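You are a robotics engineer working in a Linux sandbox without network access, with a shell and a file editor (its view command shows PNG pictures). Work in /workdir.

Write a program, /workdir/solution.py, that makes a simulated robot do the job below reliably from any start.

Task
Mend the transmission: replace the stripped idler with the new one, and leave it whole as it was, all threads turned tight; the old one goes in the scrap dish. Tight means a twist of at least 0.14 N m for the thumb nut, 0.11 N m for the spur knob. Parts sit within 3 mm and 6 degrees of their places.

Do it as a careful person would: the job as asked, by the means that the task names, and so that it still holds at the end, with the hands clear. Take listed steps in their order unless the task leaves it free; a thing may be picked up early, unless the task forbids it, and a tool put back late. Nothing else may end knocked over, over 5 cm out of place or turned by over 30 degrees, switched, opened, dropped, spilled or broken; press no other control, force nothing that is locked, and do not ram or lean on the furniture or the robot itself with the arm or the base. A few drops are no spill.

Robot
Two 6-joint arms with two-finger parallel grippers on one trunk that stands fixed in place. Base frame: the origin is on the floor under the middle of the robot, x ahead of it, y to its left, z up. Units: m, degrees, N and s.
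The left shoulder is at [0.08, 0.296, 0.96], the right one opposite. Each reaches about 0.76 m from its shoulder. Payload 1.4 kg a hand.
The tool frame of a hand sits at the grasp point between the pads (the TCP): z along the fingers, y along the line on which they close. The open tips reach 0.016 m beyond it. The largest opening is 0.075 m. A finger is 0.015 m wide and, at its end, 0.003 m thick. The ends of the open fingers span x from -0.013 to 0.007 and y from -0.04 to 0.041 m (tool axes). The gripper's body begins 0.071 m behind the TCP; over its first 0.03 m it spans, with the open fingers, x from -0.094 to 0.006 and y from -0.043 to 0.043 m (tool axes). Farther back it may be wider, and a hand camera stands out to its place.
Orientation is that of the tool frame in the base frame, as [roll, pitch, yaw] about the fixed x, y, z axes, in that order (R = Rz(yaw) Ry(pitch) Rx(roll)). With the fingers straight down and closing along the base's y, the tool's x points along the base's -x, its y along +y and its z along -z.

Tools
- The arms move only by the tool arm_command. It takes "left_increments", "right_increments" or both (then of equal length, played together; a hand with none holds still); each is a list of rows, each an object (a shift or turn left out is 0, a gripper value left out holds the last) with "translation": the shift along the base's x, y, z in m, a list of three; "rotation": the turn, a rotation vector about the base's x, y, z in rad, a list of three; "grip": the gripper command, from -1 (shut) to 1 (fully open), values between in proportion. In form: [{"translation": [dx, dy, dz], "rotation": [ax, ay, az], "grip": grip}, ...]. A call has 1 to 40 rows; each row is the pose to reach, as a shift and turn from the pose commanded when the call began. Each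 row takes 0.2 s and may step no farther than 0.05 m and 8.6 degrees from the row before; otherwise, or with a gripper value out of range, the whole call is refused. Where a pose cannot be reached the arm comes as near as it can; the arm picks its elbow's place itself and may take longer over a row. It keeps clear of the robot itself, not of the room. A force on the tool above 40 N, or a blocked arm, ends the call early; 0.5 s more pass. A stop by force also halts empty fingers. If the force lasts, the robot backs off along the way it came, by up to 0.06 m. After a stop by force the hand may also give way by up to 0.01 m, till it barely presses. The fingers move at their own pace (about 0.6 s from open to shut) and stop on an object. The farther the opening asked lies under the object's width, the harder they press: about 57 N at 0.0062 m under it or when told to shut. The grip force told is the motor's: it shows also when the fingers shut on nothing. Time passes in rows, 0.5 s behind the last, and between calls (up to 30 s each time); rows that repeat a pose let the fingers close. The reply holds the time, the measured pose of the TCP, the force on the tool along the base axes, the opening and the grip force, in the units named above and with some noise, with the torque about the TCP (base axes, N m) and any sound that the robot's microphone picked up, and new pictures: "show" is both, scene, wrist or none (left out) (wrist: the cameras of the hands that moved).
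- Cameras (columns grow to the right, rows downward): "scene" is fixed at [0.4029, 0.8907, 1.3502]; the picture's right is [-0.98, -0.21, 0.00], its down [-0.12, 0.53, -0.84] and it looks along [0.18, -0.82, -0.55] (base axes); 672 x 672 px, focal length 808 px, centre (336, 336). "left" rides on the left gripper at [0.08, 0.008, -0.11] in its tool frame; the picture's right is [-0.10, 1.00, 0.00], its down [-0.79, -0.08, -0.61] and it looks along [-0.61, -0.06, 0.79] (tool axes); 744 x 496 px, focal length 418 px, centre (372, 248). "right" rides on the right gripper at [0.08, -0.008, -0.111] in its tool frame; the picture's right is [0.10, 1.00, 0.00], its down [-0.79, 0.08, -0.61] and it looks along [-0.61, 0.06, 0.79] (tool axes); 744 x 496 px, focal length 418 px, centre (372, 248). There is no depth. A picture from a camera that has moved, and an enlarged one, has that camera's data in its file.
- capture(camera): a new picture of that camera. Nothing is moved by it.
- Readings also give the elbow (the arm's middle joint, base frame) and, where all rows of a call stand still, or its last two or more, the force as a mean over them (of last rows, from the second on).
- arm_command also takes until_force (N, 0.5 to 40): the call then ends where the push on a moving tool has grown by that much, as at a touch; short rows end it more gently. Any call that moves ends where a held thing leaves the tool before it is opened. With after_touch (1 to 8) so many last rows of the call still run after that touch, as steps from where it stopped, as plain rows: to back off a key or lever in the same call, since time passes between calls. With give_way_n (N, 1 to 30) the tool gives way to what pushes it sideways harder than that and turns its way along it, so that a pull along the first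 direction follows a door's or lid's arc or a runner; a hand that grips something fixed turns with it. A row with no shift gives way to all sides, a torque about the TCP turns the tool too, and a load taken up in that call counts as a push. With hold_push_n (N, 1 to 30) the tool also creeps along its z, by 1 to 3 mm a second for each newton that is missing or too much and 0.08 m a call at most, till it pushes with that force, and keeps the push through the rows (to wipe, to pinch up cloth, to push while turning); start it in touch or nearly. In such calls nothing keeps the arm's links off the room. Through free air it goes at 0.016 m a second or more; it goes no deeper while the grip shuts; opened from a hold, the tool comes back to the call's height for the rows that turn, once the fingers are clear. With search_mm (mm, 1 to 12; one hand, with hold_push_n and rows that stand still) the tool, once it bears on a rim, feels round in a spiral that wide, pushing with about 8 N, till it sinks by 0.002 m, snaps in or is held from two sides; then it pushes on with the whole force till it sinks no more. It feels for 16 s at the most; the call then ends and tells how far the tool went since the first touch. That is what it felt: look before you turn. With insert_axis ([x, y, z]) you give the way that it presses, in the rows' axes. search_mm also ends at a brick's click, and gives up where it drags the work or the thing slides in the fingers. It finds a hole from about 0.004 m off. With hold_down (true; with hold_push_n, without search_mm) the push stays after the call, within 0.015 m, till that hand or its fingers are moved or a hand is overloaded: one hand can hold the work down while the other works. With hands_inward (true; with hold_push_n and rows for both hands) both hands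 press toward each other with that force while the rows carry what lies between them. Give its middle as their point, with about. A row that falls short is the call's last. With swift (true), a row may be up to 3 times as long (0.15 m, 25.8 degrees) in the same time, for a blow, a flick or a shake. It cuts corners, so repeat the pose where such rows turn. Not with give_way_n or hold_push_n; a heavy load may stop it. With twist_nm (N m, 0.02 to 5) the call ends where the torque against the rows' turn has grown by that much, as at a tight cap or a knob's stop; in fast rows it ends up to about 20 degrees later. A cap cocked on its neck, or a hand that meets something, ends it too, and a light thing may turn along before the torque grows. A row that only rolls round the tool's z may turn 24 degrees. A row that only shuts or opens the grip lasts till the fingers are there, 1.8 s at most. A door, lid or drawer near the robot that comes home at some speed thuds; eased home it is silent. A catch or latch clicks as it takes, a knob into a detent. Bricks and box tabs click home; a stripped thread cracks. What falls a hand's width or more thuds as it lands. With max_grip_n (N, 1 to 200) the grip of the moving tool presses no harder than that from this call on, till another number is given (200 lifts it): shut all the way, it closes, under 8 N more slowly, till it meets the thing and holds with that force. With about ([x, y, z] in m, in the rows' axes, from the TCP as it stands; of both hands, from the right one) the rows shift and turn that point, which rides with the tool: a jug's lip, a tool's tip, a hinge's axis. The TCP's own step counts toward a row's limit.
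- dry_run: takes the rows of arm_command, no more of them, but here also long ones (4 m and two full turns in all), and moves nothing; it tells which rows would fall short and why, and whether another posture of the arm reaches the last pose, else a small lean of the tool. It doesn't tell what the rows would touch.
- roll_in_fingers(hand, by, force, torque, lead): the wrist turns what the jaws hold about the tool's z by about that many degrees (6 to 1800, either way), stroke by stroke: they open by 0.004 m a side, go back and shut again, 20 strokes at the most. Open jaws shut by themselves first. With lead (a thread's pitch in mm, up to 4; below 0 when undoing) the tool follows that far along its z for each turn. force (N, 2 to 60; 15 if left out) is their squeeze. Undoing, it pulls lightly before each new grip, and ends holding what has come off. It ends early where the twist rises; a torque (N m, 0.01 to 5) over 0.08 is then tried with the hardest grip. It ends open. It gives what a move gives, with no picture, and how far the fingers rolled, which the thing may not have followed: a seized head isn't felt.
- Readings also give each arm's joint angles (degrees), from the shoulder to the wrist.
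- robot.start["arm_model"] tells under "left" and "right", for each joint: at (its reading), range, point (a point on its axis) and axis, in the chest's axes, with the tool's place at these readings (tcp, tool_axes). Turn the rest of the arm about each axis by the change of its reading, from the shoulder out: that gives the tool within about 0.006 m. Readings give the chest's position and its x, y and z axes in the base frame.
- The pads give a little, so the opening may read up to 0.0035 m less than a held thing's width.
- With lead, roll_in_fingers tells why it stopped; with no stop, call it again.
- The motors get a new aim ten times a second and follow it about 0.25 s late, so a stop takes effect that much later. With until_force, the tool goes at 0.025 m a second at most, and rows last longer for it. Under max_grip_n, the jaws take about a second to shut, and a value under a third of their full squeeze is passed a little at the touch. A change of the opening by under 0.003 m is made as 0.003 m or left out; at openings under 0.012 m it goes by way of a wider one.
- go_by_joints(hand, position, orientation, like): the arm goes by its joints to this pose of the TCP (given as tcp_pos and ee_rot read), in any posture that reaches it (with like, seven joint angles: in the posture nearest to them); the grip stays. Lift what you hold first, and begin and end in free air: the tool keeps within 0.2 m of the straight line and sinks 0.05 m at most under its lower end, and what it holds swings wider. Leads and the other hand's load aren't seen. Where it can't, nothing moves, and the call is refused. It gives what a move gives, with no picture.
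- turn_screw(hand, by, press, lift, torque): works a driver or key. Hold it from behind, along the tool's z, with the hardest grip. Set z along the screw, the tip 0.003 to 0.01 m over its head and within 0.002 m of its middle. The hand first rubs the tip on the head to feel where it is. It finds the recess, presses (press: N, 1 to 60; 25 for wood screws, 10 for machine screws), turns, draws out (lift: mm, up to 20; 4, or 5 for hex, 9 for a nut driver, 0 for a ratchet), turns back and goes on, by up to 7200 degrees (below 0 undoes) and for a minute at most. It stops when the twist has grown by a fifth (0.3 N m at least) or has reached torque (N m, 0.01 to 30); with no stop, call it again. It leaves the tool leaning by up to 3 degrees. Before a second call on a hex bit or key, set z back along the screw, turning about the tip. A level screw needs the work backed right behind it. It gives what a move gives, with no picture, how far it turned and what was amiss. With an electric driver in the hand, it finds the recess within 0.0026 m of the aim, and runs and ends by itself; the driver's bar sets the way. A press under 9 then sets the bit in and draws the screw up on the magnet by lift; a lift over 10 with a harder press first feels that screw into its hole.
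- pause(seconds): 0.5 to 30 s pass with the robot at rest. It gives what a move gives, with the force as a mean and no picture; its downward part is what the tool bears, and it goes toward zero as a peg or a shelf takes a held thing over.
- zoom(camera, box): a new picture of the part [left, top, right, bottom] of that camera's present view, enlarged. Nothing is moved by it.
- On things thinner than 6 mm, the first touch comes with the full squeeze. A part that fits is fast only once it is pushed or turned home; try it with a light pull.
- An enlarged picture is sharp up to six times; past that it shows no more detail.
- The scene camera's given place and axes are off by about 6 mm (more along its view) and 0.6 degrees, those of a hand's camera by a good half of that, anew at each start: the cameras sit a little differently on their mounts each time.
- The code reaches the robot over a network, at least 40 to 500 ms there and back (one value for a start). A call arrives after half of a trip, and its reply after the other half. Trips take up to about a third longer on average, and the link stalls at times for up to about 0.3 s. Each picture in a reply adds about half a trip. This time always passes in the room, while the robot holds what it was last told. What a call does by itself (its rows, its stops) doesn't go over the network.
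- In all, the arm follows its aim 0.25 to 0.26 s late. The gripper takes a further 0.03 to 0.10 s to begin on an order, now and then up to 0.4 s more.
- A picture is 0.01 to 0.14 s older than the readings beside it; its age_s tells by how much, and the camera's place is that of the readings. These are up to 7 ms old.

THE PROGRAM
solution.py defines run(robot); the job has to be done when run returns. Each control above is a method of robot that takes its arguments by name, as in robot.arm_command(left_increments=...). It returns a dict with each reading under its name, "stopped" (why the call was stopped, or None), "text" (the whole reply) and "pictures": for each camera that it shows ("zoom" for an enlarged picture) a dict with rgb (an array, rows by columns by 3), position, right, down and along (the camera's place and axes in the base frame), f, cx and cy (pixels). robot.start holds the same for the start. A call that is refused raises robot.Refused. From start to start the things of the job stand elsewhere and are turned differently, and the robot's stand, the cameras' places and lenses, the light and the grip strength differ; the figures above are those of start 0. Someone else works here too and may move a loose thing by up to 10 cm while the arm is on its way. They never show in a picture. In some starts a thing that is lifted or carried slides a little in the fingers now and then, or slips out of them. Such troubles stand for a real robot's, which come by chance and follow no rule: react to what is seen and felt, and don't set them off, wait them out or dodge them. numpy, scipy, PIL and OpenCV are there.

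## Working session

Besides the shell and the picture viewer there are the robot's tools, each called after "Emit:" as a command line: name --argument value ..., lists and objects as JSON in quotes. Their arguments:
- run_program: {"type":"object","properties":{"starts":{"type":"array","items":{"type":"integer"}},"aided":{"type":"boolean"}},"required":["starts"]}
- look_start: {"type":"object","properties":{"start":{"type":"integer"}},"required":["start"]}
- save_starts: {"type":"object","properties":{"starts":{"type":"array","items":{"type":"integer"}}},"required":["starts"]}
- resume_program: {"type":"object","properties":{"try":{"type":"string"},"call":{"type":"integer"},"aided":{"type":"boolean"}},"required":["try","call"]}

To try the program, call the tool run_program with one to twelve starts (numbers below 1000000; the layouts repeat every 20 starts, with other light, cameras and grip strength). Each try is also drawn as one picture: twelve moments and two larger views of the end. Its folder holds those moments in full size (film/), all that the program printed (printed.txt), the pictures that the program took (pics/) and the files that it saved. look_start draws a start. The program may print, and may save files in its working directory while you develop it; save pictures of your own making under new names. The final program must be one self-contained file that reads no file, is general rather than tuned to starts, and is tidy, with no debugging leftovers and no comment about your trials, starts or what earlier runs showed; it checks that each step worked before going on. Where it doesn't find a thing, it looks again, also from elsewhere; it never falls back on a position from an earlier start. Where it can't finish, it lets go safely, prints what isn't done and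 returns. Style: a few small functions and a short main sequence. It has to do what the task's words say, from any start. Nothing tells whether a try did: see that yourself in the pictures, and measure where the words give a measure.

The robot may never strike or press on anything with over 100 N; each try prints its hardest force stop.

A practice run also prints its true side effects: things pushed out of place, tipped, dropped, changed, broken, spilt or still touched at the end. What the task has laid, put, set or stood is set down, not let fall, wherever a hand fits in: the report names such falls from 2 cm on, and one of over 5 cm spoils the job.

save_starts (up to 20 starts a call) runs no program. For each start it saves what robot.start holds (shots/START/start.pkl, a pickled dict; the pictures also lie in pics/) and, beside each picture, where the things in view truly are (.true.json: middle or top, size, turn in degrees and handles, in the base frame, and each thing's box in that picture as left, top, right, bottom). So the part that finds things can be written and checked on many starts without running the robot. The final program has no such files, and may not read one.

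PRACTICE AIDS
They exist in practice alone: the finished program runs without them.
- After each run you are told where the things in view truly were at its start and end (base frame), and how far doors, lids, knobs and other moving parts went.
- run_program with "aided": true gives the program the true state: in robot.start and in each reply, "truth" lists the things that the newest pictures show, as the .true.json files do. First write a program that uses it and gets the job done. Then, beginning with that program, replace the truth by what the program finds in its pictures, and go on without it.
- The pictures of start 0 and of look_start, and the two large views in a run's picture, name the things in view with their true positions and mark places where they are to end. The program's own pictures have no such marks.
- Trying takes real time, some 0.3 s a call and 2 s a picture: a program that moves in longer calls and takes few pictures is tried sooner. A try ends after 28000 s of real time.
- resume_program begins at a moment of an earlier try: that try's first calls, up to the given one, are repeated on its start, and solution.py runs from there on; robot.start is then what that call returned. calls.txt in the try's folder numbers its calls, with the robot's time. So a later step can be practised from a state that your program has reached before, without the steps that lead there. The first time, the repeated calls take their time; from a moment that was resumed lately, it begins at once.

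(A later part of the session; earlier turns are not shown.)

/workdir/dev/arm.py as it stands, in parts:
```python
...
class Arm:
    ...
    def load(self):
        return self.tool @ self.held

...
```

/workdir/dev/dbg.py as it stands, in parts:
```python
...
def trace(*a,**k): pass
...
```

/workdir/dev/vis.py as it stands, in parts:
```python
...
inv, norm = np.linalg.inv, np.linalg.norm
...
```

```bash
cd /workdir; awk '/== step 15/{f=1} /== step 18/{f=0} f' runs/057_start140/log.txt | grep -v " feel " | grep -v truth | cut -c1-220 | head -70;  awk '/== step 14/{f=1} /== step 15/{f=0} f' runs/057_start140/log.txt | grep " feel " | cut -c1-200 | sed -n '1,8p;30,44p'
```

```text
[740] == step 15
[740] take hold cover 30 [-90]
[742] #152 n22 f418 share 0.94 d [ 0.   0.8 -1.3] [-0.1  0.8 -0.2]
[743] #153 n3 f418 share 0.87 d [-0.1 -0.2  0.6] [ 0.4 -0.3 -0.1]
[743] height cover 0.7 [-0.  -0.1  0.6]
[747] grip cover | l t1202 pads [-0.9 -0.7 38.7] lag [-0.6 -1.1  3.2] -0.0 F [-1.6 -0.5  1.3] Tz 0.03 w 54.4 sq 45.1
[748] == holding cover
[750] #154 n3 f418 share 0.86 d [0.7 0.3 0.7] [ 0.5  0.4 -0.3]
[750] in hand cover [ 0.6  0.4  0.7  0.5  0.4 -0.3] err [-2.1  3.4  1.5] yaw 14.0 tilt 1
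[751] park cover [-30. 215.   0.] 15.0 105.8
[759] down cover [-29.1 215.5   2.6] [12.7  7.4  5.9  2.4  1.9  1.9  1.9] | l t1218 pads [-29.1 215.3  15.6] lag [0.8 0.4 3.5] -0.1 F [-1.1 -0.6  1.5] Tz -0.02 w 54.4 sq 44.9
[763] #155 n19 f418 share 0.97 d [-1.4  2.  -0.1] [ 0.5 -0.1 -0.3]
[763] == step 16
[763] pick cover left 30 14.7
[765] #156 n3 f418 share 0.99 d [ 1.4 -0.4 -0.1] [0.1 0.  0.4]
[765] seen cover [ 1.3 -0.4 -0.1  0.1  0.   0.4] err [-1.7  2.1  0.4] yaw 15.0 tilt 0
[771] grip cover | l t1231 pads [-27.3 215.9  12.5] lag [ 1.3 -1.2  2.7] -0.0 F [-0.6 -0.5  0.9] Tz -0.03 w 54.4 sq 44.7
[772] == holding cover
[774] #157 n19 f418 share 0.99 d [-3.1 -2.6  1.3] [-0.1  0.2 -0.1]
[774] load [-68.7   3.3  85.7] err [ 1.3 -1.8 -1.8] yaw -89.0 tilt 1
[777] #158 n19 f418 share 1.00 d [-5.5  0.  -6.2] [ 0.   0.3 -0.3]
[777] partial 100 44 [-5.3  0.  -6.2]
[777] load [-2.  -0.8 85.9] err [-3.   1.2 -7.6] yaw -90.0 tilt 1
[778] #159 n3 f418 share 0.93 d [0.  0.1 0.5] [ 0.  -0.5  0.2]
[778] in hand cover [ 0.1  0.1  0.5  0.  -0.5  0.2] err [ 1.1  0.2 -2.1] yaw -90.0 tilt 0
[781] #160 n19 f418 share 1.00 d [ 1.8  1.3 -2.5] [-0.  -0.1  0.1]
[781] partial 100 66 [ 1.8  1.3 -2.5]
[781] load [-1.8 -0.1 62. ] err [ 2.1  0.8 -2.5] yaw -90.0 tilt 0
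[783] == over cover
[795] #161 n22 f418 share 0.96 d [ 0.7  0.  -2.1] [-0.2 -0.2 -0.1]
[796] #162 n3 f418 share 0.91 d [ 0.  -0.7  0. ] [-0.  -0.2 -0.3]
[796] height cover 0.4 [ 0.1 -0.7  0. ]
[796] == step 17
[796] take hold cover 30 [-90]
[798] #163 n22 f418 share 0.96 d [ 8.3 -1.7  7. ] [-0.2 -1.7  0. ]
[799] #164 n3 f418 share 0.90 d [-2.7 -0.2  1.2] [ 0.3  0.1 -0.2]
[799] height cover 1.4 [-2.7 -0.2  1.2]
[811] grip cover | l t1270 pads [-1.4 -1.6 45.9] lag [ 3.7 -4.7 50.3] 1.5 F [ 1.6  2.1 13.7] Tz -0.02 w 0.0 sq 44.1
Trouble: the fingers missed the cover
[811] MISHAP the fingers missed the cover | l t1270 pads [-1.4 -1.6 45.9] lag [ 3.7 -4.7 50.3] 1.5 F [ 1.6  2.1 13.7] Tz -0.02 w 0.0 sq 44.1
[816] == recovered
[816] take hold cover 30 [-90]
[818] #165 n22 f418 share 0.91 d [ 4.4 -0.1  3.9] [ 0.1 -1.4  0. ]
[819] #166 n3 f418 share 0.35 d [-5.2  0.6  0.5] [0.2 0.2 0.1]
[820] #167 n3 f418 share 0.13 d [-0.8  0.2 -0.4] [ 0.  0. -0.]
[821] #168 n3 f418 share 0.22 d [-3.  -0.7  2.3] [0.2 0.2 0.3]
[822] #169 n3 f418 share 0.20 d [-0.2 -0.3  1. ] [ 0.2  0.1 -0.1]
[823] #170 n3 f418 share 0.26 d [ 2.9  0.3 -0.5] [-0.2 -0.1  0.8]
[823] height: not seen cover
[836] grip cover | l t1293 pads [-7.4 -1.1 42.5] lag [-6.4 -2.2 35.5] 1.6 F [-4.4  0.8  9.9] Tz 0.02 w 0.8 sq 2.1
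Trouble: the fingers missed the cover
[836] MISHAP the fingers missed the cover | l t1293 pads [-7.4 -1.1 42.5] lag [-6.4 -2.2 35.5] 1.6 F [-4.4  0.8  9.9] Tz 0.02 w 0.8 sq 2.1
[841] == recovered
[843] #171 n19 f418 share 0.26 d [0.6 5.6 0.1] [0.2 0.  0. ]
[675]   feel 0 0 [ 1.2 -0.9 53.7] [ 1.2 -0.9 53.7] 28.7 | l t1127 pads [ 1.2 -2.8 72.2] lag [ 0.5 -0.7 -0.5] -0.1 F [ 6.2  0.3 -0.7] Tz -0.05 w 54.1 sq 42.6
[676]   feel 1 0 [ 3.3  0.6 53.3] [ 3.3  0.6 53.3] 28.2 | l t1128 pads [ 3.1 -1.4 71.8] lag [3.  0.2 4.6] -0.2 F [2.7 0.  0.6] Tz -0.03 w 54.1 sq 43.0
[677]   feel 2 1 [ 2.   0.1 52.5] [ 2.   0.1 52.5] 27.5 | l t1130 pads [ 1.8 -1.8 71.1] lag [3.5 0.1 0.3] -0.5 F [3.6 0.1 7. ] Tz -0.11 w 54.1 sq 43.0
[678]   feel 3 2 [ 1.   0.5 52.6] [ 1.   0.5 52.6] 27.6 | l t1131 pads [ 0.9 -1.4 71.1] lag [3.9 0.3 1.1] -0.5 F [1.  0.  5.7] Tz -0.05 w 54.1 sq 43.5
[679]   feel 4 3 [ 0.1  0.9 52.5] [ 0.1  0.9 52.5] 27.5 | l t1132 pads [ 0. -1. 71.] lag [3.8 0.9 0.9] -0.6 F [-0.1 -1.   5.7] Tz -0.06 w 54.1 sq 42.6
[680]   feel 5 4 [-0.7 -0.4 52.2] [-0.7 -0.4 52.2] 27.2 | l t1133 pads [-0.6 -2.3 70.8] lag [3.2 0.6 0.8] -0.6 F [ 1.9 -0.2  4.6] Tz -0.08 w 54.1 sq 42.9
[681]   feel 6 5 [ 1.4 -0.5 52.5] [ 1.4 -0.5 52.5] 27.5 | l t1134 pads [ 1.3 -2.4 71.1] lag [4.6 0.7 1.3] -0.7 F [ 4.5 -0.7  5.2] Tz -0.04 w 54.1 sq 42.3
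[682]   feel 7 6 [ 0.5 -1.2 51.9] [ 0.5 -1.2 51.9] 26.9 | l t1136 pads [ 0.6 -3.1 70.4] lag [ 4.4 -0.8  0.3] -0.6 F [-8.8  1.7  3.8] Tz -0.16 w 54.1 sq 42.5
[704]   feel 29 28 [ 0.9 -1.1 52.6] [ 0.9 -1.1 52.6] 27.6 | l t1163 pads [ 0.8 -3.  71.2] lag [ 6.9 -3.9  1.3] -0.5 F [6.2 0.2 4.8] Tz -0.04 w 54.1 sq 42.6
[705]   feel 30 29 [-0.2  0.5 52.6] [-0.2  0.5 52.6] 27.6 | l t1164 pads [-0.3 -1.5 71.1] lag [ 7. -4.  1.] -0.6 F [ 5.2 -0.7  5.4] Tz -0.03 w 54.1 sq 43.3
[706]   feel 31 30 [-0.7 -0.8 52.7] [-0.7 -0.8 52.7] 27.7 | l t1166 pads [-0.7 -2.7 71.2] lag [ 6.5 -3.7  1.1] -0.4 F [10.   0.2  5.5] Tz -0.15 w 54.1 sq 42.6
[707]   feel 32 31 [-1.1 -0.6 52.8] [-1.1 -0.6 52.8] 27.8 | l t1167 pads [-1.1 -2.6 71.3] lag [ 5.8 -2.7  1.1] -0.6 F [8.9 0.  6.5] Tz -0.12 w 54.1 sq 42.6
[708]   feel 33 32 [-0.5 -0.2 52.4] [-0.5 -0.2 52.4] 27.4 | l t1168 pads [-0.3 -2.1 70.9] lag [ 5.1 -3.5  0.6] -0.4 F [-1.3  0.2  4.3] Tz -0.06 w 54.1 sq 42.8
[709]   feel 34 33 [-0.6  1.1 52.1] [-0.6  1.1 52.1] 27.1 | l t1169 pads [-0.4 -0.9 70.7] lag [ 3.9 -3.3  0.8] -0.6 F [-5.5  0.1  4.7] Tz -0.02 w 54.1 sq 42.4
[710]   feel 35 34 [-0.6  0.9 52.2] [-0.6  0.9 52.2] 27.2 | l t1170 pads [-0.5 -1.1 70.8] lag [ 4.8 -2.9  1.1] -0.3 F [-2.2 -0.3  4.6] Tz -0.02 w 54.1 sq 42.7
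[728]   feel 0 0 [ 0.4 -1.5 52.8] [ 0.4 -1.5 52.8] 27.8 | l t1184 pads [ 0.3 -3.3 71.5] lag [-0.2 -0.5 -1.6] -0.2 F [ 2.6 -0.5 -0.4] Tz -0.01 w 54.1 sq 42.2
[729]   feel 1 0 [ 0.6 -0.8 46.1] [ 0.6 -0.8 46.1] 21.1 | l t1185 pads [ 0.6 -2.6 64.8] lag [ 0.3 -0.7 -1.7] -0.2 F [12.  -1.4 -1.6] Tz -0.04 w 54.1 sq 42.3
[730]   feel 2 0 [ 0.1 -1.1 40.2] [ 0.1 -1.1 40.2] 15.2 | l t1186 pads [ 0.  -2.9 58.9] lag [ 0.  -1.3 -0.9] -0.2 F [2.6 0.  0.4] Tz 0.02 w 54.1 sq 42.4
[731]   feel 3 0 [ 0.4 -0.8 34.7] [ 0.4 -0.8 34.7] 9.7 | l t1187 pads [ 0.4 -2.7 53.4] lag [ 0.5 -1.7 -0.5] -0.3 F [12.   0.1 -0.7] Tz 0.05 w 54.1 sq 42.3
[732]   feel 4 0 [-0.4 -0.9 29.2] [-0.4 -0.9 29.2] 4.2 | l t1188 pads [-0.4 -2.7 47.9] lag [-0.  -2.2 -0.5] -0.2 F [-6.6 -0.2 -1.1] Tz -0.01 w 54.1 sq 43.1
[733]   feel 5 0 [-0.9 -2.4 23. ] [-0.9 -2.4 23. ] -2.0 | l t1190 pads [-0.8 -4.3 41.7] lag [-0.7 -4.2 -1.2] -0.5 F [-10.1   0.   -0.7] Tz -0.03 w 54.1 sq 43.2
[734]   feel 6 0 [ 1.1 -0.5 23. ] [ 1.1 -0.5 23. ] -2.0 | l t1191 pads [ 1.  -2.4 41.7] lag [ 0.6 -3.7  4.9] -0.2 F [ 4.  -1.5  2.6] Tz -0.11 w 54.1 sq 42.8
[735]   feel 7 1 [-0.3  0.1 22.2] [-0.3  0.1 22.2] -2.8 | l t1192 pads [-0.3 -1.8 40.9] lag [-0.1 -3.4  0.2] -0.7 F [ 2.1 -1.3  5.1] Tz -0.03 w 54.1 sq 42.5
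```

```bash
cd /workdir; python3 - <<'E'
import pickle,json,glob
TR,log,marks=pickle.load(open('runs/057_start140/trace.pkl','rb'))
for n,name,k,o in log:
    if 772<=n<=784 or 796<=n<=811:
        rows=k.get('left_increments',[])
        print(n,name,len(rows),o.get('t'),o.get('left_tcp_pos'),o.get('left_ee_rot'),o.get('left_joint angles'), list(o.keys()) if n==777 else '')
for f in sorted(glob.glob('runs/057_start140/pics/*.json'),key=lambda f:int(f.split('/')[-1].split('_')[0]))[-45:-25]:
    j=json.load(open(f)); print(f.split('/')[-1],{k:j[k] for k in j if k in('position','age_s','t')})
E
```

```text
772 arm_command 1 1231.5 [0.5265, 0.4103, 0.773] [179.2, 25.5, -163.2] [-12.8, 44.6, 0.0, 92.6, 17.3, 92.5, 3.7] 
773 arm_command 17 1235.5 [0.4885, 0.2099, 0.8449] [-175.4, 27.7, 93.9] [6.6, 42.6, 0.0, 76.8, 60.2, 62.0, -80.5] 
774 capture 0 None None None None 
775 arm_command 4 1237.3 [0.5552, 0.2046, 0.8468] [-175.0, 28.0, 93.5] [6.3, 65.0, 0.0, 35.1, 80.4, 61.6, -81.6] 
776 capture 0 None None None None 
777 capture 0 None None None None ['stopped', 'text', 'taken', 'truth']
778 zoom 0 None None None None 
779 arm_command 5 1239.6 [0.5558, 0.2051, 0.8224] [-175.0, 28.0, 93.6] [6.2, 65.1, 0.0, 40.5, 74.9, 61.6, -81.6] 
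780 capture 0 None None None None 
781 capture 0 None None None None 
782 arm_command 1 1240.9 [0.5562, 0.205, 0.8208] [-174.9, 28.0, 93.6] [6.2, 65.5, 0.0, 40.1, 75.0, 61.6, -81.6] 
783 arm_command 1 1241.8 [0.558, 0.2046, 0.82] [-175.0, 28.0, 93.5] [6.2, 66.1, 0.0, 39.0, 75.3, 61.6, -81.6] 
784 arm_command 3 1243.0 [0.5589, 0.2055, 0.8142] [-174.2, 28.1, 93.6] [6.0, 68.4, 0.0, 36.0, 77.0, 61.3, -82.2] 
796 zoom 0 None None None None 
797 arm_command 6 1257.2 [0.5588, 0.2041, 0.8157] [-176.2, 28.4, 92.6] [6.2, 64.8, 0.0, 42.6, 72.2, 61.4, -82.1] 
798 capture 0 None None None None 
799 zoom 0 None None None None 
800 arm_command 1 1258.7 [0.5656, 0.203, 0.8063] [-177.1, 28.5, 92.1] [6.2, 66.6, 0.0, 41.1, 71.0, 61.4, -82.1] 
801 arm_command 1 1259.5 [0.5661, 0.2048, 0.8037] [-177.2, 28.5, 92.2] [6.0, 66.7, 0.0, 41.5, 70.5, 61.4, -82.1] 
802 arm_command 3 1260.7 [0.568, 0.2052, 0.8005] [-178.1, 28.7, 91.8] [6.0, 66.1, 0.0, 43.4, 68.4, 61.4, -82.2] 
803 arm_command 1 1261.5 [0.5675, 0.2039, 0.8005] [-178.0, 28.6, 91.8] [6.2, 66.2, 0.0, 43.3, 68.5, 61.4, -82.1] 
804 arm_command 1 1262.3 [0.5677, 0.2041, 0.8002] [-178.1, 28.7, 91.8] [6.1, 66.1, 0.0, 43.5, 68.3, 61.3, -82.1] 
805 arm_command 1 1263.1 [0.5678, 0.2036, 0.7998] [-177.7, 28.7, 92.0] [6.1, 66.8, 0.0, 42.3, 69.2, 61.3, -82.1] 
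806 arm_command 1 1263.9 [0.5677, 0.2028, 0.7997] [-177.7, 29.0, 92.0] [6.1, 66.6, 0.0, 42.8, 68.8, 61.0, -82.0] 
807 arm_command 1 1264.7 [0.5677, 0.2032, 0.7994] [-177.7, 29.2, 92.2] [6.0, 66.5, 0.0, 43.1, 68.5, 60.7, -81.9] 
808 arm_command 1 1265.6 [0.5678, 0.2031, 0.7995] [-177.6, 29.1, 92.3] [6.0, 66.7, 0.0, 42.6, 68.8, 60.8, -81.8] 
809 arm_command 1 1266.4 [0.5674, 0.2031, 0.7988] [-177.6, 29.3, 92.3] [6.0, 66.5, 0.0, 43.2, 68.4, 60.7, -81.8] 
810 arm_command 1 1267.2 [0.5676, 0.2033, 0.7986] [-177.3, 29.2, 92.4] [6.0, 67.0, 0.0, 42.1, 69.2, 60.8, -81.9] 
811 arm_command 1 1269.6 [0.5652, 0.2028, 0.7984] [-176.3, 29.6, 93.0] [5.9, 67.7, 0.0, 41.1, 70.4, 60.2, -81.9] 
780_left.json {'position': [0.5677, 0.3286, 0.8982], 'age_s': 0.024}
795_left.json {'position': [0.5654, 0.3294, 0.8728], 'age_s': 0.033}
796_zoom.json {'position': [0.5655, 0.3295, 0.8727], 'age_s': 0.042}
798_left.json {'position': [0.5679, 0.3304, 0.8701], 'age_s': 0.024}
799_zoom.json {'position': [0.568, 0.3301, 0.8703], 'age_s': 0.043}
806_zoom.json {'position': [0.4104, 0.383, 0.8787], 'age_s': 0.032}
807_left.json {'position': [0.4106, 0.382, 0.8783], 'age_s': 0.034}
819_left.json {'position': [0.4016, 0.3685, 1.0208], 'age_s': 0.044}
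821_zoom.json {'position': [0.4116, 0.3837, 0.85], 'age_s': 0.051}
831_left.json {'position': [0.4964, 0.3333, 0.9055], 'age_s': 0.045}
833_left.json {'position': [0.5655, 0.3284, 0.9065], 'age_s': 0.042}
834_left.json {'position': [0.567, 0.3283, 0.909], 'age_s': 0.041}
835_zoom.json {'position': [0.5656, 0.3284, 0.9071], 'age_s': 0.037}
837_left.json {'position': [0.5657, 0.3285, 0.8819], 'age_s': 0.047}
838_left.json {'position': [0.5657, 0.3285, 0.882], 'age_s': 0.023}
852_left.json {'position': [0.5676, 0.3288, 0.8664], 'age_s': 0.051}
853_zoom.json {'position': [0.5677, 0.3287, 0.8663], 'age_s': 0.046}
855_left.json {'position': [0.568, 0.3274, 0.8713], 'age_s': 0.055}
856_zoom.json {'position': [0.5653, 0.3293, 0.8668], 'age_s': 0.047}
869_left.json {'position': [0.5737, 0.3282, 0.8544], 'age_s': 0.046}
```

```bash
cd /workdir; cat runs/057_start140/pics/855_left.json | head -c 900; echo; cat > dev/u5.py <<'E'
import pickle,json,glob,sys,numpy as np
from scipy.spatial.transform import Rotation as R
def P(p,r): m=np.eye(4); m[:3,:3]=r; m[:3,3]=p; return m
for d in sys.argv[1:]:
    TR,log,marks=pickle.load(open(d+'/trace.pkl','rb'))
    fs=[f for f in sorted(glob.glob(d+'/pics/*.json'),key=lambda f:int(f.split('/')[-1].split('_')[0])) if not f.split('/')[-1].startswith('000') and 'true' not in f]
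    looks=[]; last=None
    for n,name,k,o in log:
        if 'left_tcp_pos' in o: last=o
        if name in('capture','zoom'): looks.append((n,k['camera'],last))
    assert len(fs)==len(looks),(len(fs),len(looks))
    M={'left':[],'right':[]}
    for f,(n,c,o) in zip(fs,looks):
        if c=='scene' or o is None: continue
        j=json.load(open(f)); cam=P(j['position'],R.from_matrix(np.c_[j['right'],j['down'],j['along']]).as_matrix())
        M[c].append((n,np.linalg.inv(P(o[c+'_tcp_pos'],R.from_euler('xyz',o[c+'_ee_rot'],degrees=True).as_matrix()))@cam))
    out=[]
    for c in M:
        pts=np.array([(m@[0,0,0.16,1])[:3] for n,m in M[c]]); e=np.linalg.norm(pts-np.median(pts,0),axis=1)*1e3
        out.append(f'{c} n{len(e)} med {np.median(e):.2f} >0.7:{(e>0.7).sum()} >1.5:{(e>1.5).sum()} >3:{(e>3).sum()} max {e.max():.1f}')
    print(d,*out)
E
python3 dev/u5.py runs/057_* runs/055_* runs/053_start60
```

```text
{"position": [0.568, 0.3274, 0.8713], "right": [0.9972, -0.0723, -0.0203], "down": [-0.0106, -0.403, 0.9151], "along": [-0.0743, -0.9123, -0.4025], "f": 418.5, "cx": 372.0, "cy": 248.0, "age_s": 0.055}
runs/057_start139 left n98 med 0.45 >0.7:23 >1.5:1 >3:0 max 1.7 right n7 med 0.30 >0.7:0 >1.5:0 >3:0 max 0.4
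runs/057_start140 left n142 med 0.65 >0.7:62 >1.5:29 >3:14 max 9.3 right n45 med 0.28 >0.7:7 >1.5:2 >3:1 max 7.3
runs/057_start141 left n95 med 0.39 >0.7:22 >1.5:3 >3:0 max 2.1 right n7 med 0.30 >0.7:0 >1.5:0 >3:0 max 0.4
runs/057_start142 left n91 med 0.50 >0.7:20 >1.5:3 >3:0 max 1.8 right n8 med 0.30 >0.7:0 >1.5:0 >3:0 max 0.6
runs/057_start143 left n106 med 0.44 >0.7:28 >1.5:0 >3:0 max 1.4 right n6 med 0.19 >0.7:0 >1.5:0 >3:0 max 0.4
runs/057_start145 left n104 med 0.56 >0.7:39 >1.5:3 >3:0 max 1.6 right n7 med 0.34 >0.7:1 >1.5:0 >3:0 max 0.7
runs/055_start139 left n92 med 0.44 >0.7:18 >1.5:0 >3:0 max 1.3 right n7 med 0.28 >0.7:0 >1.5:0 >3:0 max 0.4
runs/055_start140 left n94 med 0.63 >0.7:44 >1.5:14 >3:2 max 16.9 right n10 med 0.26 >0.7:1 >1.5:0 >3:0 max 0.7
runs/055_start141 left n95 med 0.40 >0.7:20 >1.5:1 >3:0 max 1.6 right n11 med 0.28 >0.7:0 >1.5:0 >3:0 max 0.4
runs/055_start142 left n104 med 0.60 >0.7:38 >1.5:7 >3:0 max 2.3 right n12 med 0.43 >0.7:2 >1.5:1 >3:0 max 1.9
runs/055_start143 left n99 med 0.43 >0.7:19 >1.5:1 >3:0 max 1.7 right n6 med 0.18 >0.7:1 >1.5:0 >3:0 max 1.0
runs/055_start145 left n74 med 0.50 >0.7:17 >1.5:2 >3:0 max 1.6 right n34 med 0.54 >0.7:8 >1.5:0 >3:0 max 1.1
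runs/053_start60 left n128 med 0.58 >0.7:56 >1.5:9 >3:2 max 5.1 right n16 med 0.44 >0.7:4 >1.5:0 >3:0 max 1.4
```

```bash
cd /workdir; awk '/^\[35[0-9]\]/{f=1} /^\[44[0-9]\]/{f=0} f' runs/057_start143/log.txt | grep -vE "^\[[0-9]+\] #" | cut -c1-215 | head -70
```

```text
[350] == step 9
[352] == step 10
[352] pick cover left 20 14.7
[354] seen cover [ 1.6 -0.9  1.   0.1  0.5 -0.2] err [ 1.4 -3.2  1.5] yaw 15.0 tilt 0
[358] grip cover | l t801 pads [-101.6  213.6   14.4] lag [-0.   0.9  1. ] -0.0 F [-0.5 -0.1  1.2] Tz 0.01 w 54.4 sq 49.5
[359] == holding cover
[360] STOPPED stopped in row 5 (left hand): the held thing left the tool; the commanded pose is now the measured one
Trouble: the left arm stopped in row 5 (left hand): the held thing left the tool; the commanded pose is now the measured one
[360] MISHAP the left arm stopped in row 5 (left hand): the held thing left the tool; the commanded pose is now the measured one | l t805 pads [-97.4 184.6 103.8] lag [0. 0. 0.] -0.0 F [2.3 1.1 1.3] Tz 0.02 w 0.0 sq
   truth top gear [ 0. 30. 40.] -90.0 0; output gear [  0. -29.  31.] -90.0 0; idler [-173.  100.    9.] -113.0 0; transmission cover [-107.  220.   10.] 15.0 0; spur gear [-104.   -8.    7.] -47.0 0; thumb nut [-86
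[365] == recovered
[371] fits [-102.1  219.9   11.6] 1 113; [-102.1  219.9   11.7] 1 113; [-102.3  219.8   11.9] 1 113; [-101.8  220.    11.2] 1 111;
[371] found cover [-107.1  218.7    1.4] 105.1 1.1 err [ 0.  -1.4  1.9] yaw 15.0 tilt 0
[372] hollow 96.6
[372] pick cover left 20 15.1
[374] seen cover [ 1.4  0.  -0.7 -0.   0.6 -0. ] err [ 1.4 -1.3 -0.2] yaw 15.0 tilt 0
[382] grip cover | l t871 pads [-105.5  218.8   12. ] lag [ 0.9 -0.3  2.8] 0.1 F [1.8 1.7 2. ] Tz 0.03 w 54.4 sq 49.8
[383] == holding cover
[385] load [-66.6   5.8  83.1] err [ 2.4 -3.2 -2.4] yaw -89.0 tilt 1
[388] partial 97 68 [ 2.2  0.4 -2.9]
[388] load [ 0.9 -1.1 84.7] err [ 2.8 -1.2 -3.8] yaw -90.0 tilt 1
[389] in hand cover [ 0.2  0.4  0.2  0.5 -0.8  0.1] err [ 2.8 -0.9 -3.6] yaw -90.0 tilt 1
[392] partial 97 69 [ 1.5  0.2 -3. ]
[392] load [-1.2  0.4 64.4] err [ 1.7 -0.7 -3.1] yaw -90.0 tilt 1
[395] == over cover
[396]   feel 0 0 [ 0.5 -0.8 55.9] [ 0.5 -0.8 55.9] 30.9 | l t887 pads [ 0.5 -1.2 68.3] lag [-0.8 -0.9  0.6] -0.1 F [-4.4  0.4 -0.3] Tz -0.07 w 54.4 sq 49.7
[397]   feel 1 0 [-0.2  0.1 51.5] [-0.2  0.1 51.5] 26.5 | l t889 pads [-0.1 -0.3 64. ] lag [-1.1 -0.4  0.6] -0.3 F [-3.3  0.2  0.4] Tz -0.03 w 54.4 sq 49.5
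[398]   feel 2 0 [ 1.2 -0.1 47.2] [ 1.2 -0.1 47.2] 22.2 | l t890 pads [ 1.2 -0.5 59.7] lag [ 0.1 -0.5  0.7] -0.2 F [ 0.5 -0.1 -0.8] Tz 0.04 w 54.4 sq 49.6
[399]   feel 3 0 [ 0.2 -0.8 41.5] [ 0.2 -0.8 41.5] 16.5 | l t892 pads [ 0.1 -1.2 53.9] lag [-0.3 -1.2 -0.8] -0.2 F [-7.4  0.3 -1. ] Tz 0.00 w 54.4 sq 50.0
[400]   feel 4 0 [ 1.6 -0.3 38.9] [ 1.6 -0.3 38.9] 13.9 | l t893 pads [ 1.5 -0.7 51.4] lag [ 1.2 -1.2  2.4] -0.2 F [ 3.2 -0.7  1.6] Tz -0.01 w 54.4 sq 50.2
[401]   feel 5 0 [ 1.9 -0.5 38.6] [ 1.9 -0.5 38.6] 13.6 | l t894 pads [ 1.9 -0.9 51.1] lag [ 2.4 -1.6  4.7] -0.3 F [ 5.1 -0.8  1.8] Tz 0.02 w 54.4 sq 49.3
[402]   feel 6 1 [ 0.8  0.9 37.5] [ 0.8  0.9 37.5] 12.5 | l t896 pads [ 0.8  0.4 50. ] lag [ 2.5 -0.6 -0.1] -0.5 F [4.4 0.3 7.2] Tz 0.03 w 54.4 sq 49.8
[403]   feel 7 1 [ 0.8 -0.5 38. ] [ 0.8 -0.5 38. ] 13.0 | l t897 pads [ 0.7 -1.  50.4] lag [ 2.8 -1.5  1.4] -0.6 F [ 4.2 -1.5  5.6] Tz -0.06 w 54.4 sq 50.0
[404]   feel 8 2 [ 0.5  0.  37.4] [ 0.5  0.  37.4] 12.4 | l t899 pads [ 0.4 -0.5 49.8] lag [ 3.1 -1.5  0.4] -0.8 F [ 0.4 -1.7  5.9] Tz 0.01 w 54.4 sq 49.9
[405]   feel 9 3 [-0.1  0.8 37.3] [-0.1  0.8 37.3] 12.3 | l t900 pads [-0.1  0.3 49.8] lag [ 3.  -1.   0.9] -0.5 F [-6.9  0.3  5.1] Tz -0.10 w 54.4 sq 50.2
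[406]   feel 10 4 [ 0.5  0.7 37.9] [ 0.5  0.7 37.9] 12.9 | l t902 pads [ 0.5  0.3 50.4] lag [ 3.5 -0.1  1.6] -0.7 F [ 3.  -1.7  5.6] Tz -0.04 w 54.4 sq 50.1
[407]   feel 11 5 [ 0.6  0.4 37.9] [ 0.6  0.4 37.9] 12.9 | l t903 pads [ 0.6 -0.  50.3] lag [3.9 0.5 1. ] -0.5 F [ 1.2 -0.5  5.5] Tz -0.08 w 54.4 sq 50.2
[408]   feel 12 6 [ 1.   0.5 38.1] [ 1.   0.5 38.1] 13.1 | l t904 pads [ 1.   0.1 50.5] lag [4.3 0.4 1.2] -0.6 F [ 7.  -1.3  4.4] Tz -0.07 w 54.4 sq 49.8
[409]   feel 13 7 [ 1.   0.2 38. ] [ 1.   0.2 38. ] 13.0 | l t906 pads [ 1.  -0.3 50.4] lag [ 4.6 -0.1  0.9] -0.5 F [2.  0.6 5.2] Tz -0.04 w 54.4 sq 49.5
[410]   feel 14 8 [-0.7  0.6 25.8] [-0.7  0.6 25.8] 0.8 | l t907 pads [-0.6  0.2 38.3] lag [  4.3   0.6 -11.2] -0.3 F [ 7.8 -1.8 -0.2] Tz 0.02 w 54.4 sq 49.8
[411] STOPPED stopped in row 2 (left hand): the force on the tool passed its limit at 40 N (the readings are from after the stop); the commanded pose is now the measured one
Trouble: the left arm stopped in row 2 (left hand): the force on the tool passed its limit at 40 N (the readings are from after the stop); the commanded pose is now the measured one
[411] MISHAP the left arm stopped in row 2 (left hand): the force on the tool passed its limit at 40 N (the readings are from after the stop); the commanded pose is now the measured one | l t909 pads [ 0.9 -1.8 33.9
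   truth top gear [ 0. 30. 40.] -90.0 0; output gear [  0. -29.  31.] -90.0 0; idler [-173.  100.    9.] -113.0 0; transmission cover [ 0.  1. 36.] -90.0 0; spur gear [-104.   -8.    7.] -47.0 0; thumb nut [-86.  96
[415] == recovered
[415] == holding cover
[417] load [-72.3   4.1  84.3] err [ 0.8 -1.  -0.2] yaw -90.0 tilt 1
[420] partial 90 54 [ 1.4  2.6 -1.3]
[420] load [-2.3 -1.6 84.1] err [ 1.6  1.4 -2.4] yaw -90.0 tilt 0
[421] in hand cover [-0.   0.2  0.2  0.3 -0.2  0.1] err [ 1.6  1.6 -2.2] yaw -90.0 tilt 0
[424] partial 97 70 [ 0.9  1.2 -1.3]
[424] load [ 0.4 -1.9 65.6] err [ 1.4  1.  -1.9] yaw -90.0 tilt 0
[428] == over cover
[429]   feel 0 0 [ 2.  -0.2 53.8] [ 2.  -0.2 53.8] 28.7 | l t928 pads [ 1.9 -0.8 66. ] lag [ 0.9  0.6 -0.2] -0.1 F [3.6 0.1 0.7] Tz -0.03 w 54.4 sq 50.4
[430]   feel 1 0 [ 0.3 -0.3 47.7] [ 0.3 -0.3 47.7] 22.7 | l t929 pads [ 0.3 -1.  60. ] lag [ 0.5  0.3 -1. ] -0.1 F [ 1.3 -0.7  0.5] Tz 0.00 w 54.4 sq 50.4
[431]   feel 2 0 [-0.1  1.  41.3] [-0.1  1.  41.3] 16.3 | l t931 pads [-0.1  0.4 53.5] lag [ 0.2  1.4 -1.5] 0.1 F [ 7.2 -1.6 -1.3] Tz 0.08 w 54.4 sq 50.0
[432]   feel 3 0 [ 0.2  0.1 38.4] [ 0.2  0.1 38.4] 13.4 | l t932 pads [ 0.2 -0.5 50.7] lag [0.5 1.1 2.2] 0.0 F [ 7.1  0.2 -0.8] Tz -0.02 w 54.4 sq 49.9
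[433]   feel 4 0 [ 0.5  1.2 32.6] [ 0.5  1.2 32.6] 7.6 | l t934 pads [ 0.5  0.6 44.9] lag [ 0.8  2.3 -0.8] 0.0 F [10.  -0.7 -1. ] Tz -0.02 w 54.4 sq 50.1
[434]   feel 5 0 [-0.4 -0.5 29.2] [-0.4 -0.5 29.2] 4.2 | l t935 pads [-0.3 -1.1 41.5] lag [0.2 1.3 1.5] 0.0 F [-2.8  1.   0. ] Tz 0.03 w 54.4 sq 49.7
[435]   feel 6 0 [-0.5 -0.7 24.2] [-0.5 -0.7 24.2] -0.8 | l t937 pads [-0.4 -1.3 36.5] lag [-0.   0.8 -0. ] -0.1 F [ 7.3  0.5 -0.5] Tz -0.03 w 54.4 sq 49.6
[436]   feel 7 0 [ 0.5 -0.6 23.5] [ 0.5 -0.6 23.5] -1.5 | l t938 pads [ 0.5 -1.2 35.7] lag [0.6 0.5 4.3] 0.0 F [ 7.8 -0.7  1.7] Tz -0.02 w 54.4 sq 50.2
[437]   feel 8 1 [-0.6 -0.3 22.4] [-0.6 -0.3 22.4] -2.6 | l t940 pads [-0.5 -0.9 34.7] lag [-0.2  0.3 -0. ] -0.4 F [2.2 0.  3.7] Tz -0.08 w 54.4 sq 50.5
[438]   feel 9 1 [-0.2  0.6 22.5] [-0.2  0.6 22.5] -2.5 | l t941 pads [-0.1 -0.  34.8] lag [-0.2  1.   1.1] -0.1 F [-3.   0.8  4.4] Tz -0.02 w 54.4 sq 50.0
```

```bash
cd /workdir; ls; ls dev; wc -l dev/vis.py dev/things.py dev/arm.py dev/job.py dev/main.py; cat mk.py; cat dev/ed.py
```

```text
__pycache__
bak
dev
kin.py
mk.py
mk.sh
mont.py
old
pics
runs
sheet.png
shots
solution.py
start0
arm.py
armerr.py
ba.py
dbg.py
drop.py
e1.py
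e2.py
e3.py
e4.py
e5.py
e6.py
e7.py
ed.py
f1.py
f2.py
f3.py
f4.py
fing.py
fitmodel.py
g1.py
g2.py
g3.py
g4.py
g5.py
g6.py
g7.py
g8.py
g9.py
h1.py
h10.py
h11.py
h12.py
h13.py
h14.py
h15.py
h16.py
h17.py
h2.py
h3.py
h4.py
h5.py
h6.py
h7.py
h8.py
h9.py
job.py
k1.py
k2.py
k3.py
k4.py
k5.py
k6.py
lagan.py
lib0.py
main.py
main0.py
model.py
parts0.py
pfit.py
pio.py
sheet.py
things.py
trace.py
u1.py
u2.py
u3.py
u4.py
u5.py
vis.py
x1.py
x11.py
x12.py
x13.py
x14.py
x15.py
x16.py
x17.py
x18.py
x2.py
x3.py
x4.py
x5.py
x6.py
x7.py
x8.py
x9.py
  313 dev/vis.py
   96 dev/things.py
  199 dev/arm.py
  831 dev/job.py
   64 dev/main.py
 1503 total
"""mk.py main.py [run call]: builds solution.py for development; mk.py final: the tidy one"""
import sys,pickle,glob,base64,zlib,py_compile
R=lambda f:open(f'/workdir/dev/{f}').read()
main=sys.argv[1]
body=''.join(R(f) for f in ('vis.py','things.py','arm.py','job.py'))
if main=='final':
    s=''.join(l for l in (body+R('main.py')).splitlines(True) if not l.rstrip().endswith('# dev'))
else:
    s=body+''.join(R(f) for f in main.split(','))+R('trace.py')
    if len(sys.argv)>2:
        marks=pickle.load(open(glob.glob(f'/workdir/runs/{sys.argv[2]}*/trace.pkl')[0],'rb'))[2]
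        m=[m for m in marks if m[1]==int(sys.argv[3])][-1]; print(m[:3])
        s+=f'RESUME=pickle.loads(zlib.decompress(base64.b64decode({base64.b64encode(zlib.compress(m[3]))!r})))\n'
open('/workdir/solution.py','w').write(s); py_compile.compile('/workdir/solution.py',doraise=True)
def sub(f,old,new):
    s=open(f).read(); assert s.count(old)==1,(f,old,s.count(old)); open(f,'w').write(s.replace(old,new))
def between(f,a,b,new):
    s=open(f).read(); i=s.index(a); j=s.index(b,i); open(f,'w').write(s[:i]+new+s[j:])
A,J,T,V,M='dev/arm.py','dev/job.py','dev/things.py','dev/vis.py','dev/main0.py'
```

```bash
cd /workdir; cat dev/arm.py
```

```text
# ---------------------------------------------------------------- the arm

TABLE = 0.74  # a first guess at the table's height; the gearbox gives the true one
OPEN = 0.075
TRUNK = 0.175  # how far ahead the trunk stands out above the table, with a margin
STIFFNESS = np.array([80, 80, 80, 30, 10, 10])  # of the joints, in N m per rad
GRASP = np.array([-0.5, 0, 10.5]) * MM  # the middle of the pads' ends, in the tool's axes
# A finger's contour as its camera sees it, and its root, in the tool's axes with y counted from the pad.
FINGER = np.array([(-31, 0, -18.8), (-24.5, 0, -8.5), (-19, 0, .3), (-9.5, 0, 11.6), (-5, 0, 15.8), (5, 0, 16),
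                   (5, 3.1, 16), (5, 7.5, -9), (5, 13.8, -25.6), (5, 20.4, -42)]) * MM
ROOT = np.array([(-60, 0, -60), (5, 26, -58)]) * MM
BODY = np.array([(x, y, -55) for x in (-94, -69, -44, -19, 6) for y in range(-90, 91, 15)]) * MM
CAMERA = np.array([(x, y, -90) for x in range(20, 111, 15) for y in range(-30, 31, 15)]) * MM


def hand_at(point, yaw, lean):
    """The tool's pose with its pads on a point, its fingers leaning forward about their closing line."""
    axes = turn(Z * np.radians(yaw)) @ turn(Y * np.radians(180 - lean))
    return pose(point - axes @ GRASP, axes)


def increment(start, end):
    way = gap(start, end)
    return {'translation': way[:3].tolist(), 'rotation': way[3:].tolist()}


def finger_edges(width):
    rows = []
    for side in (-1, 1):
        line = (FINGER + Y * width / 2) * (1, side, 1)
        for a, b in zip(line, line[1:]):
            count, way = int(norm(b - a) / (0.8 * MM)), side * (b - a) / norm(b - a)
            rows += [[*(a + (b - a) * (i + .5) / count), *way, 1, 0, 0] for i in range(count)]
    return np.array(rows)


class Arm:
    """One arm, with what its camera has shown of the joints' errors. Its poses are true ones, not readings."""

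    def __init__(self, robot, side):
        self.robot, self.side = robot, side
        model, chest = robot.start['arm_model'][side], np.array(robot.start['chest position'])
        self.joints = [i for i, axis in enumerate(model['axis']) if any(axis)]
        self.rest, self.limits = (np.radians(model[key])[self.joints] for key in ('at', 'range'))
        self.points, self.axes = np.array(model['point'])[self.joints] + chest, np.array(model['axis'])[self.joints]
        self.rest_pose = pose(model['tcp'] + chest, Rotation.from_matrix(np.transpose(model['tool_axes'])).as_matrix())
        self.errors, self.box, self.lessons = np.zeros(6), pose(TABLE * Z), 0
        self.doubt = np.diag(np.r_[np.full(6, 0.03), 0.05, 0.05, 0.02, 0.1] ** 2)
        self.part, self.held, self.lean, self.caution = None, None, 0, 0.
        self.note(robot.start)
        self.command, self.aim = self.read, self.tool
        picture = Picture(robot.start['pictures'][side])
        self.f, self.size = picture.f, np.array(picture.free.shape[::-1])
        self.lens, self.knows_lens = inv(self.read) @ picture.pose, False
        self.find_lens(picture)

    def note(self, reply):
        self.reply = reply  # dev
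        read = {key[len(self.side) + 1:]: value for key, value in reply.items() if key.startswith(self.side)}
        self.read = pose(read['tcp_pos'], Rotation.from_euler('xyz', read['ee_rot'], degrees=True).as_matrix())
        self.posture, self.angles = list(read['joint angles']), np.radians(read['joint angles'])[self.joints]
        self.width, self.push, self.twist = read['grip_width'], read['wrist_force'][2], read['ft_torque'][2]

    def forward(self, angles):
        """The tool's pose in the base frame at these joint angles, and how it moves with each."""
        chain, points, axes = np.eye(4), [], []
        for point, axis, angle in zip(self.points, self.axes, angles - self.rest):
            points.append(apply(chain, point))
            axes.append(chain[:3, :3] @ axis)
            chain = chain @ pose(point, turn(axis * angle)) @ pose(-point)
        tool = chain @ self.rest_pose
        return tool, np.c_[np.cross(axes, tool[:3, 3] - points), axes].T

    def solve(self, target):
        """Joint angles for a pose, and whether they get there."""
        angles, scale = self.rest.copy(), np.repeat([1, 0.2], 3)
        for _ in range(20):
            tool, rate = self.forward(angles)
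            miss, rate = gap(tool, self.box @ target) * scale, rate * scale[:, None]
            if norm(miss) < 1e-4:
                break
            step = np.linalg.solve(rate.T @ rate + 1e-4 * np.eye(6), rate.T @ miss)
            angles = np.clip(angles + step / max(1, 2 * abs(step).max()), *self.limits.T)
        return angles, norm(miss) < 1e-3

    def reaches(self, target, bend=42):
        """Whether the arm takes a pose well clear of the trunk, with its elbow bent and room left at each joint."""
        points = apply(self.box @ target, [(0, 0, 0), (0.11, 0, -0.12), (-0.094, 0.06, -0.07), (-0.094, -0.06, -0.07)])
        if (points[:, 0] - [0.235, *np.where(points[1:, 2] < 0.89, TRUNK, 0.135)]).min() < self.caution:
            return False
        angles, solved = self.solve(target)
        room = np.minimum(angles - self.errors - self.limits[:, 0], self.limits[:, 1] - angles + self.errors)
        return solved and room.min() > np.radians(5) + 2 * self.caution and angles[2] > np.radians(bend)

    def could_run(self, *targets):
        """Whether the robot tells that the arm would get through these poses."""
        if not all(self.solve(target)[1] for target in targets):
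            return False
        rows = [increment(self.command, self.order(target, 0)) for target in targets]
        return 'fall short' not in self.robot.dry_run(**{self.side + '_increments': rows})['text']

    @property
    def tool(self):
        correction = self.forward(self.angles + self.errors)[0] @ inv(self.forward(self.angles)[0])
        return inv(self.box) @ correction @ self.read

    @property
    def load(self):
        return self.tool @ self.held

    def order(self, target, press):
        """The pose to command so that the tool truly gets to the target, and presses straight down there (N)."""
        angles = self.solve(target)[0]
        tool, rate = self.forward(angles)
        return self.forward(angles - self.errors - press * rate[2] / STIFFNESS)[0] @ inv(tool) @ self.box @ target

    def go(self, *steps, speed=1., press=0., **options):
        """Runs through steps, each a pose for the tool or an opening of the jaws. True if twist_nm ended them."""
        rows, last = [], self.command
        for step in steps:
            if np.ndim(step):
                way, self.aim = gap(last, self.order(step, press)), step
                count = int(max(norm(way[:3]) / 0.04, norm(way[3:]) / 0.145) / speed) + 1
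                rows += [(moved(last, way * (i + 1) / count), {}) for i in range(count)]
                last = rows[-1][0]
            else:
                rows.append((last, {'grip': 2 * step / OPEN - 1}))
        for first in range(0, len(rows), 40):
            batch = rows[first:first + 40]
            increments = [{**increment(self.command, at), **more} for at, more in batch]
            reply = self.robot.arm_command(**{self.side + '_increments': increments}, **options)
            self.note(reply)
            self.command = batch[-1][0]
            if reply['stopped'] or 'out of reach' in reply['text']:
                self.command, self.aim = self.read, self.tool
                if 'torque grew' in reply['text']:
                    return True
                self.caution += 0 if reply['stopped'] else 8 * MM
                raise Mishap(f'the {self.side} arm ' + (reply['stopped'] or 'fell short'))
        if self.part and self.is_empty():
            raise Mishap(f'the {self.part.name} is not in the fingers')
        return False

    def is_empty(self):
        return self.width < (4 * MM if self.part.dropped else 0.6 * self.part.width)

    def anchor(self):
        """Commands the present aim outright, so that later increments count from a known pose."""
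        angles = Rotation.from_matrix(self.command[:3, :3]).as_euler('xyz', degrees=True)
        self.note(self.robot.go_by_joints(hand=self.side, position=self.command[:3, 3].tolist(),
                                          orientation=angles.tolist(), like=self.posture))

    def settle(self, target, within=MM, tries=12, axes=(1, 1, 0.6)):
        """Nudges the aim until the tool is at the target despite sag and friction."""
        for _ in range(tries):
            miss = gap(self.tool, target) * (*axes, 1, 1, 1)
            if norm(miss * np.repeat([1, 0.04], 3)) < within:
                break
            self.go(moved(self.aim, 0.55 * gap(self.tool, target) * (*np.sign(axes), 1, 1, 1)))

    def look(self, around=None, radius=None):
        """A picture from the hand's camera, enlarged around a point if one is given, with the hand masked."""
        if around is None:
            reply = self.robot.capture(camera=self.side)
        else:
            point = apply(inv(self.tool @ self.lens), around)
            half = self.size * np.clip(self.f * radius / point[2] / self.size[1], 1 / 12, 1 / 2)
            middle = np.clip(self.f * point[:2] / point[2] + self.size / 2, half, self.size - half)
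            box = np.r_[middle - half, middle + half].round().astype(int)
            reply = self.robot.zoom(camera=self.side, box=box.tolist())
        picture = Picture(next(iter(reply['pictures'].values())))
        if around is None and not self.knows_lens:
            self.find_lens(picture)
        picture.pose = self.tool @ self.lens
        picture.hide(apply(inv(self.lens), BODY))
        for side in (-1, 1):
            picture.hide(apply(inv(self.lens), (np.vstack([FINGER, ROOT]) + Y * self.width / 2) * (1, side, 1)))
        return picture

    def find_lens(self, picture):
        """Learns from the fingers' contours where the camera truly sits on the hand."""
        view, share = fit(picture, lambda view: finger_edges(self.width), [inv(self.lens)], GRASP, (4 * MM, 0.001), 40)
        if share > 0.8:
            self.lens, self.knows_lens = inv(view), True

    def learn(self, seen):
        """Updates the joints' errors and the gearbox's pose from where the gearbox seems to be."""
        tool = self.box @ self.tool
        miss = gap(tool, self.box @ inv(seen) @ self.tool)
        rate = np.zeros((6, 10))
        rate[:, :6] = self.forward(self.angles + self.errors)[1]
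        rate[:3, 6:9], rate[:, 9] = -np.eye(3), -np.r_[np.cross(Z, (tool - self.box)[:3, 3]), Z]
        doubt = self.doubt + np.diag(np.r_[np.full(6, 0.003), np.zeros(4)] ** 2)
        gain = doubt @ rate.T @ inv(rate @ doubt @ rate.T + np.diag(np.repeat([0.2 * MM, 0.002], 3) ** 2))
        step, self.doubt = gain @ miss, doubt - gain @ rate @ doubt
        self.errors, self.box = self.errors + step[:6], moved(self.box, np.r_[step[6:9], Z * step[9]])
        self.lessons += 1
```

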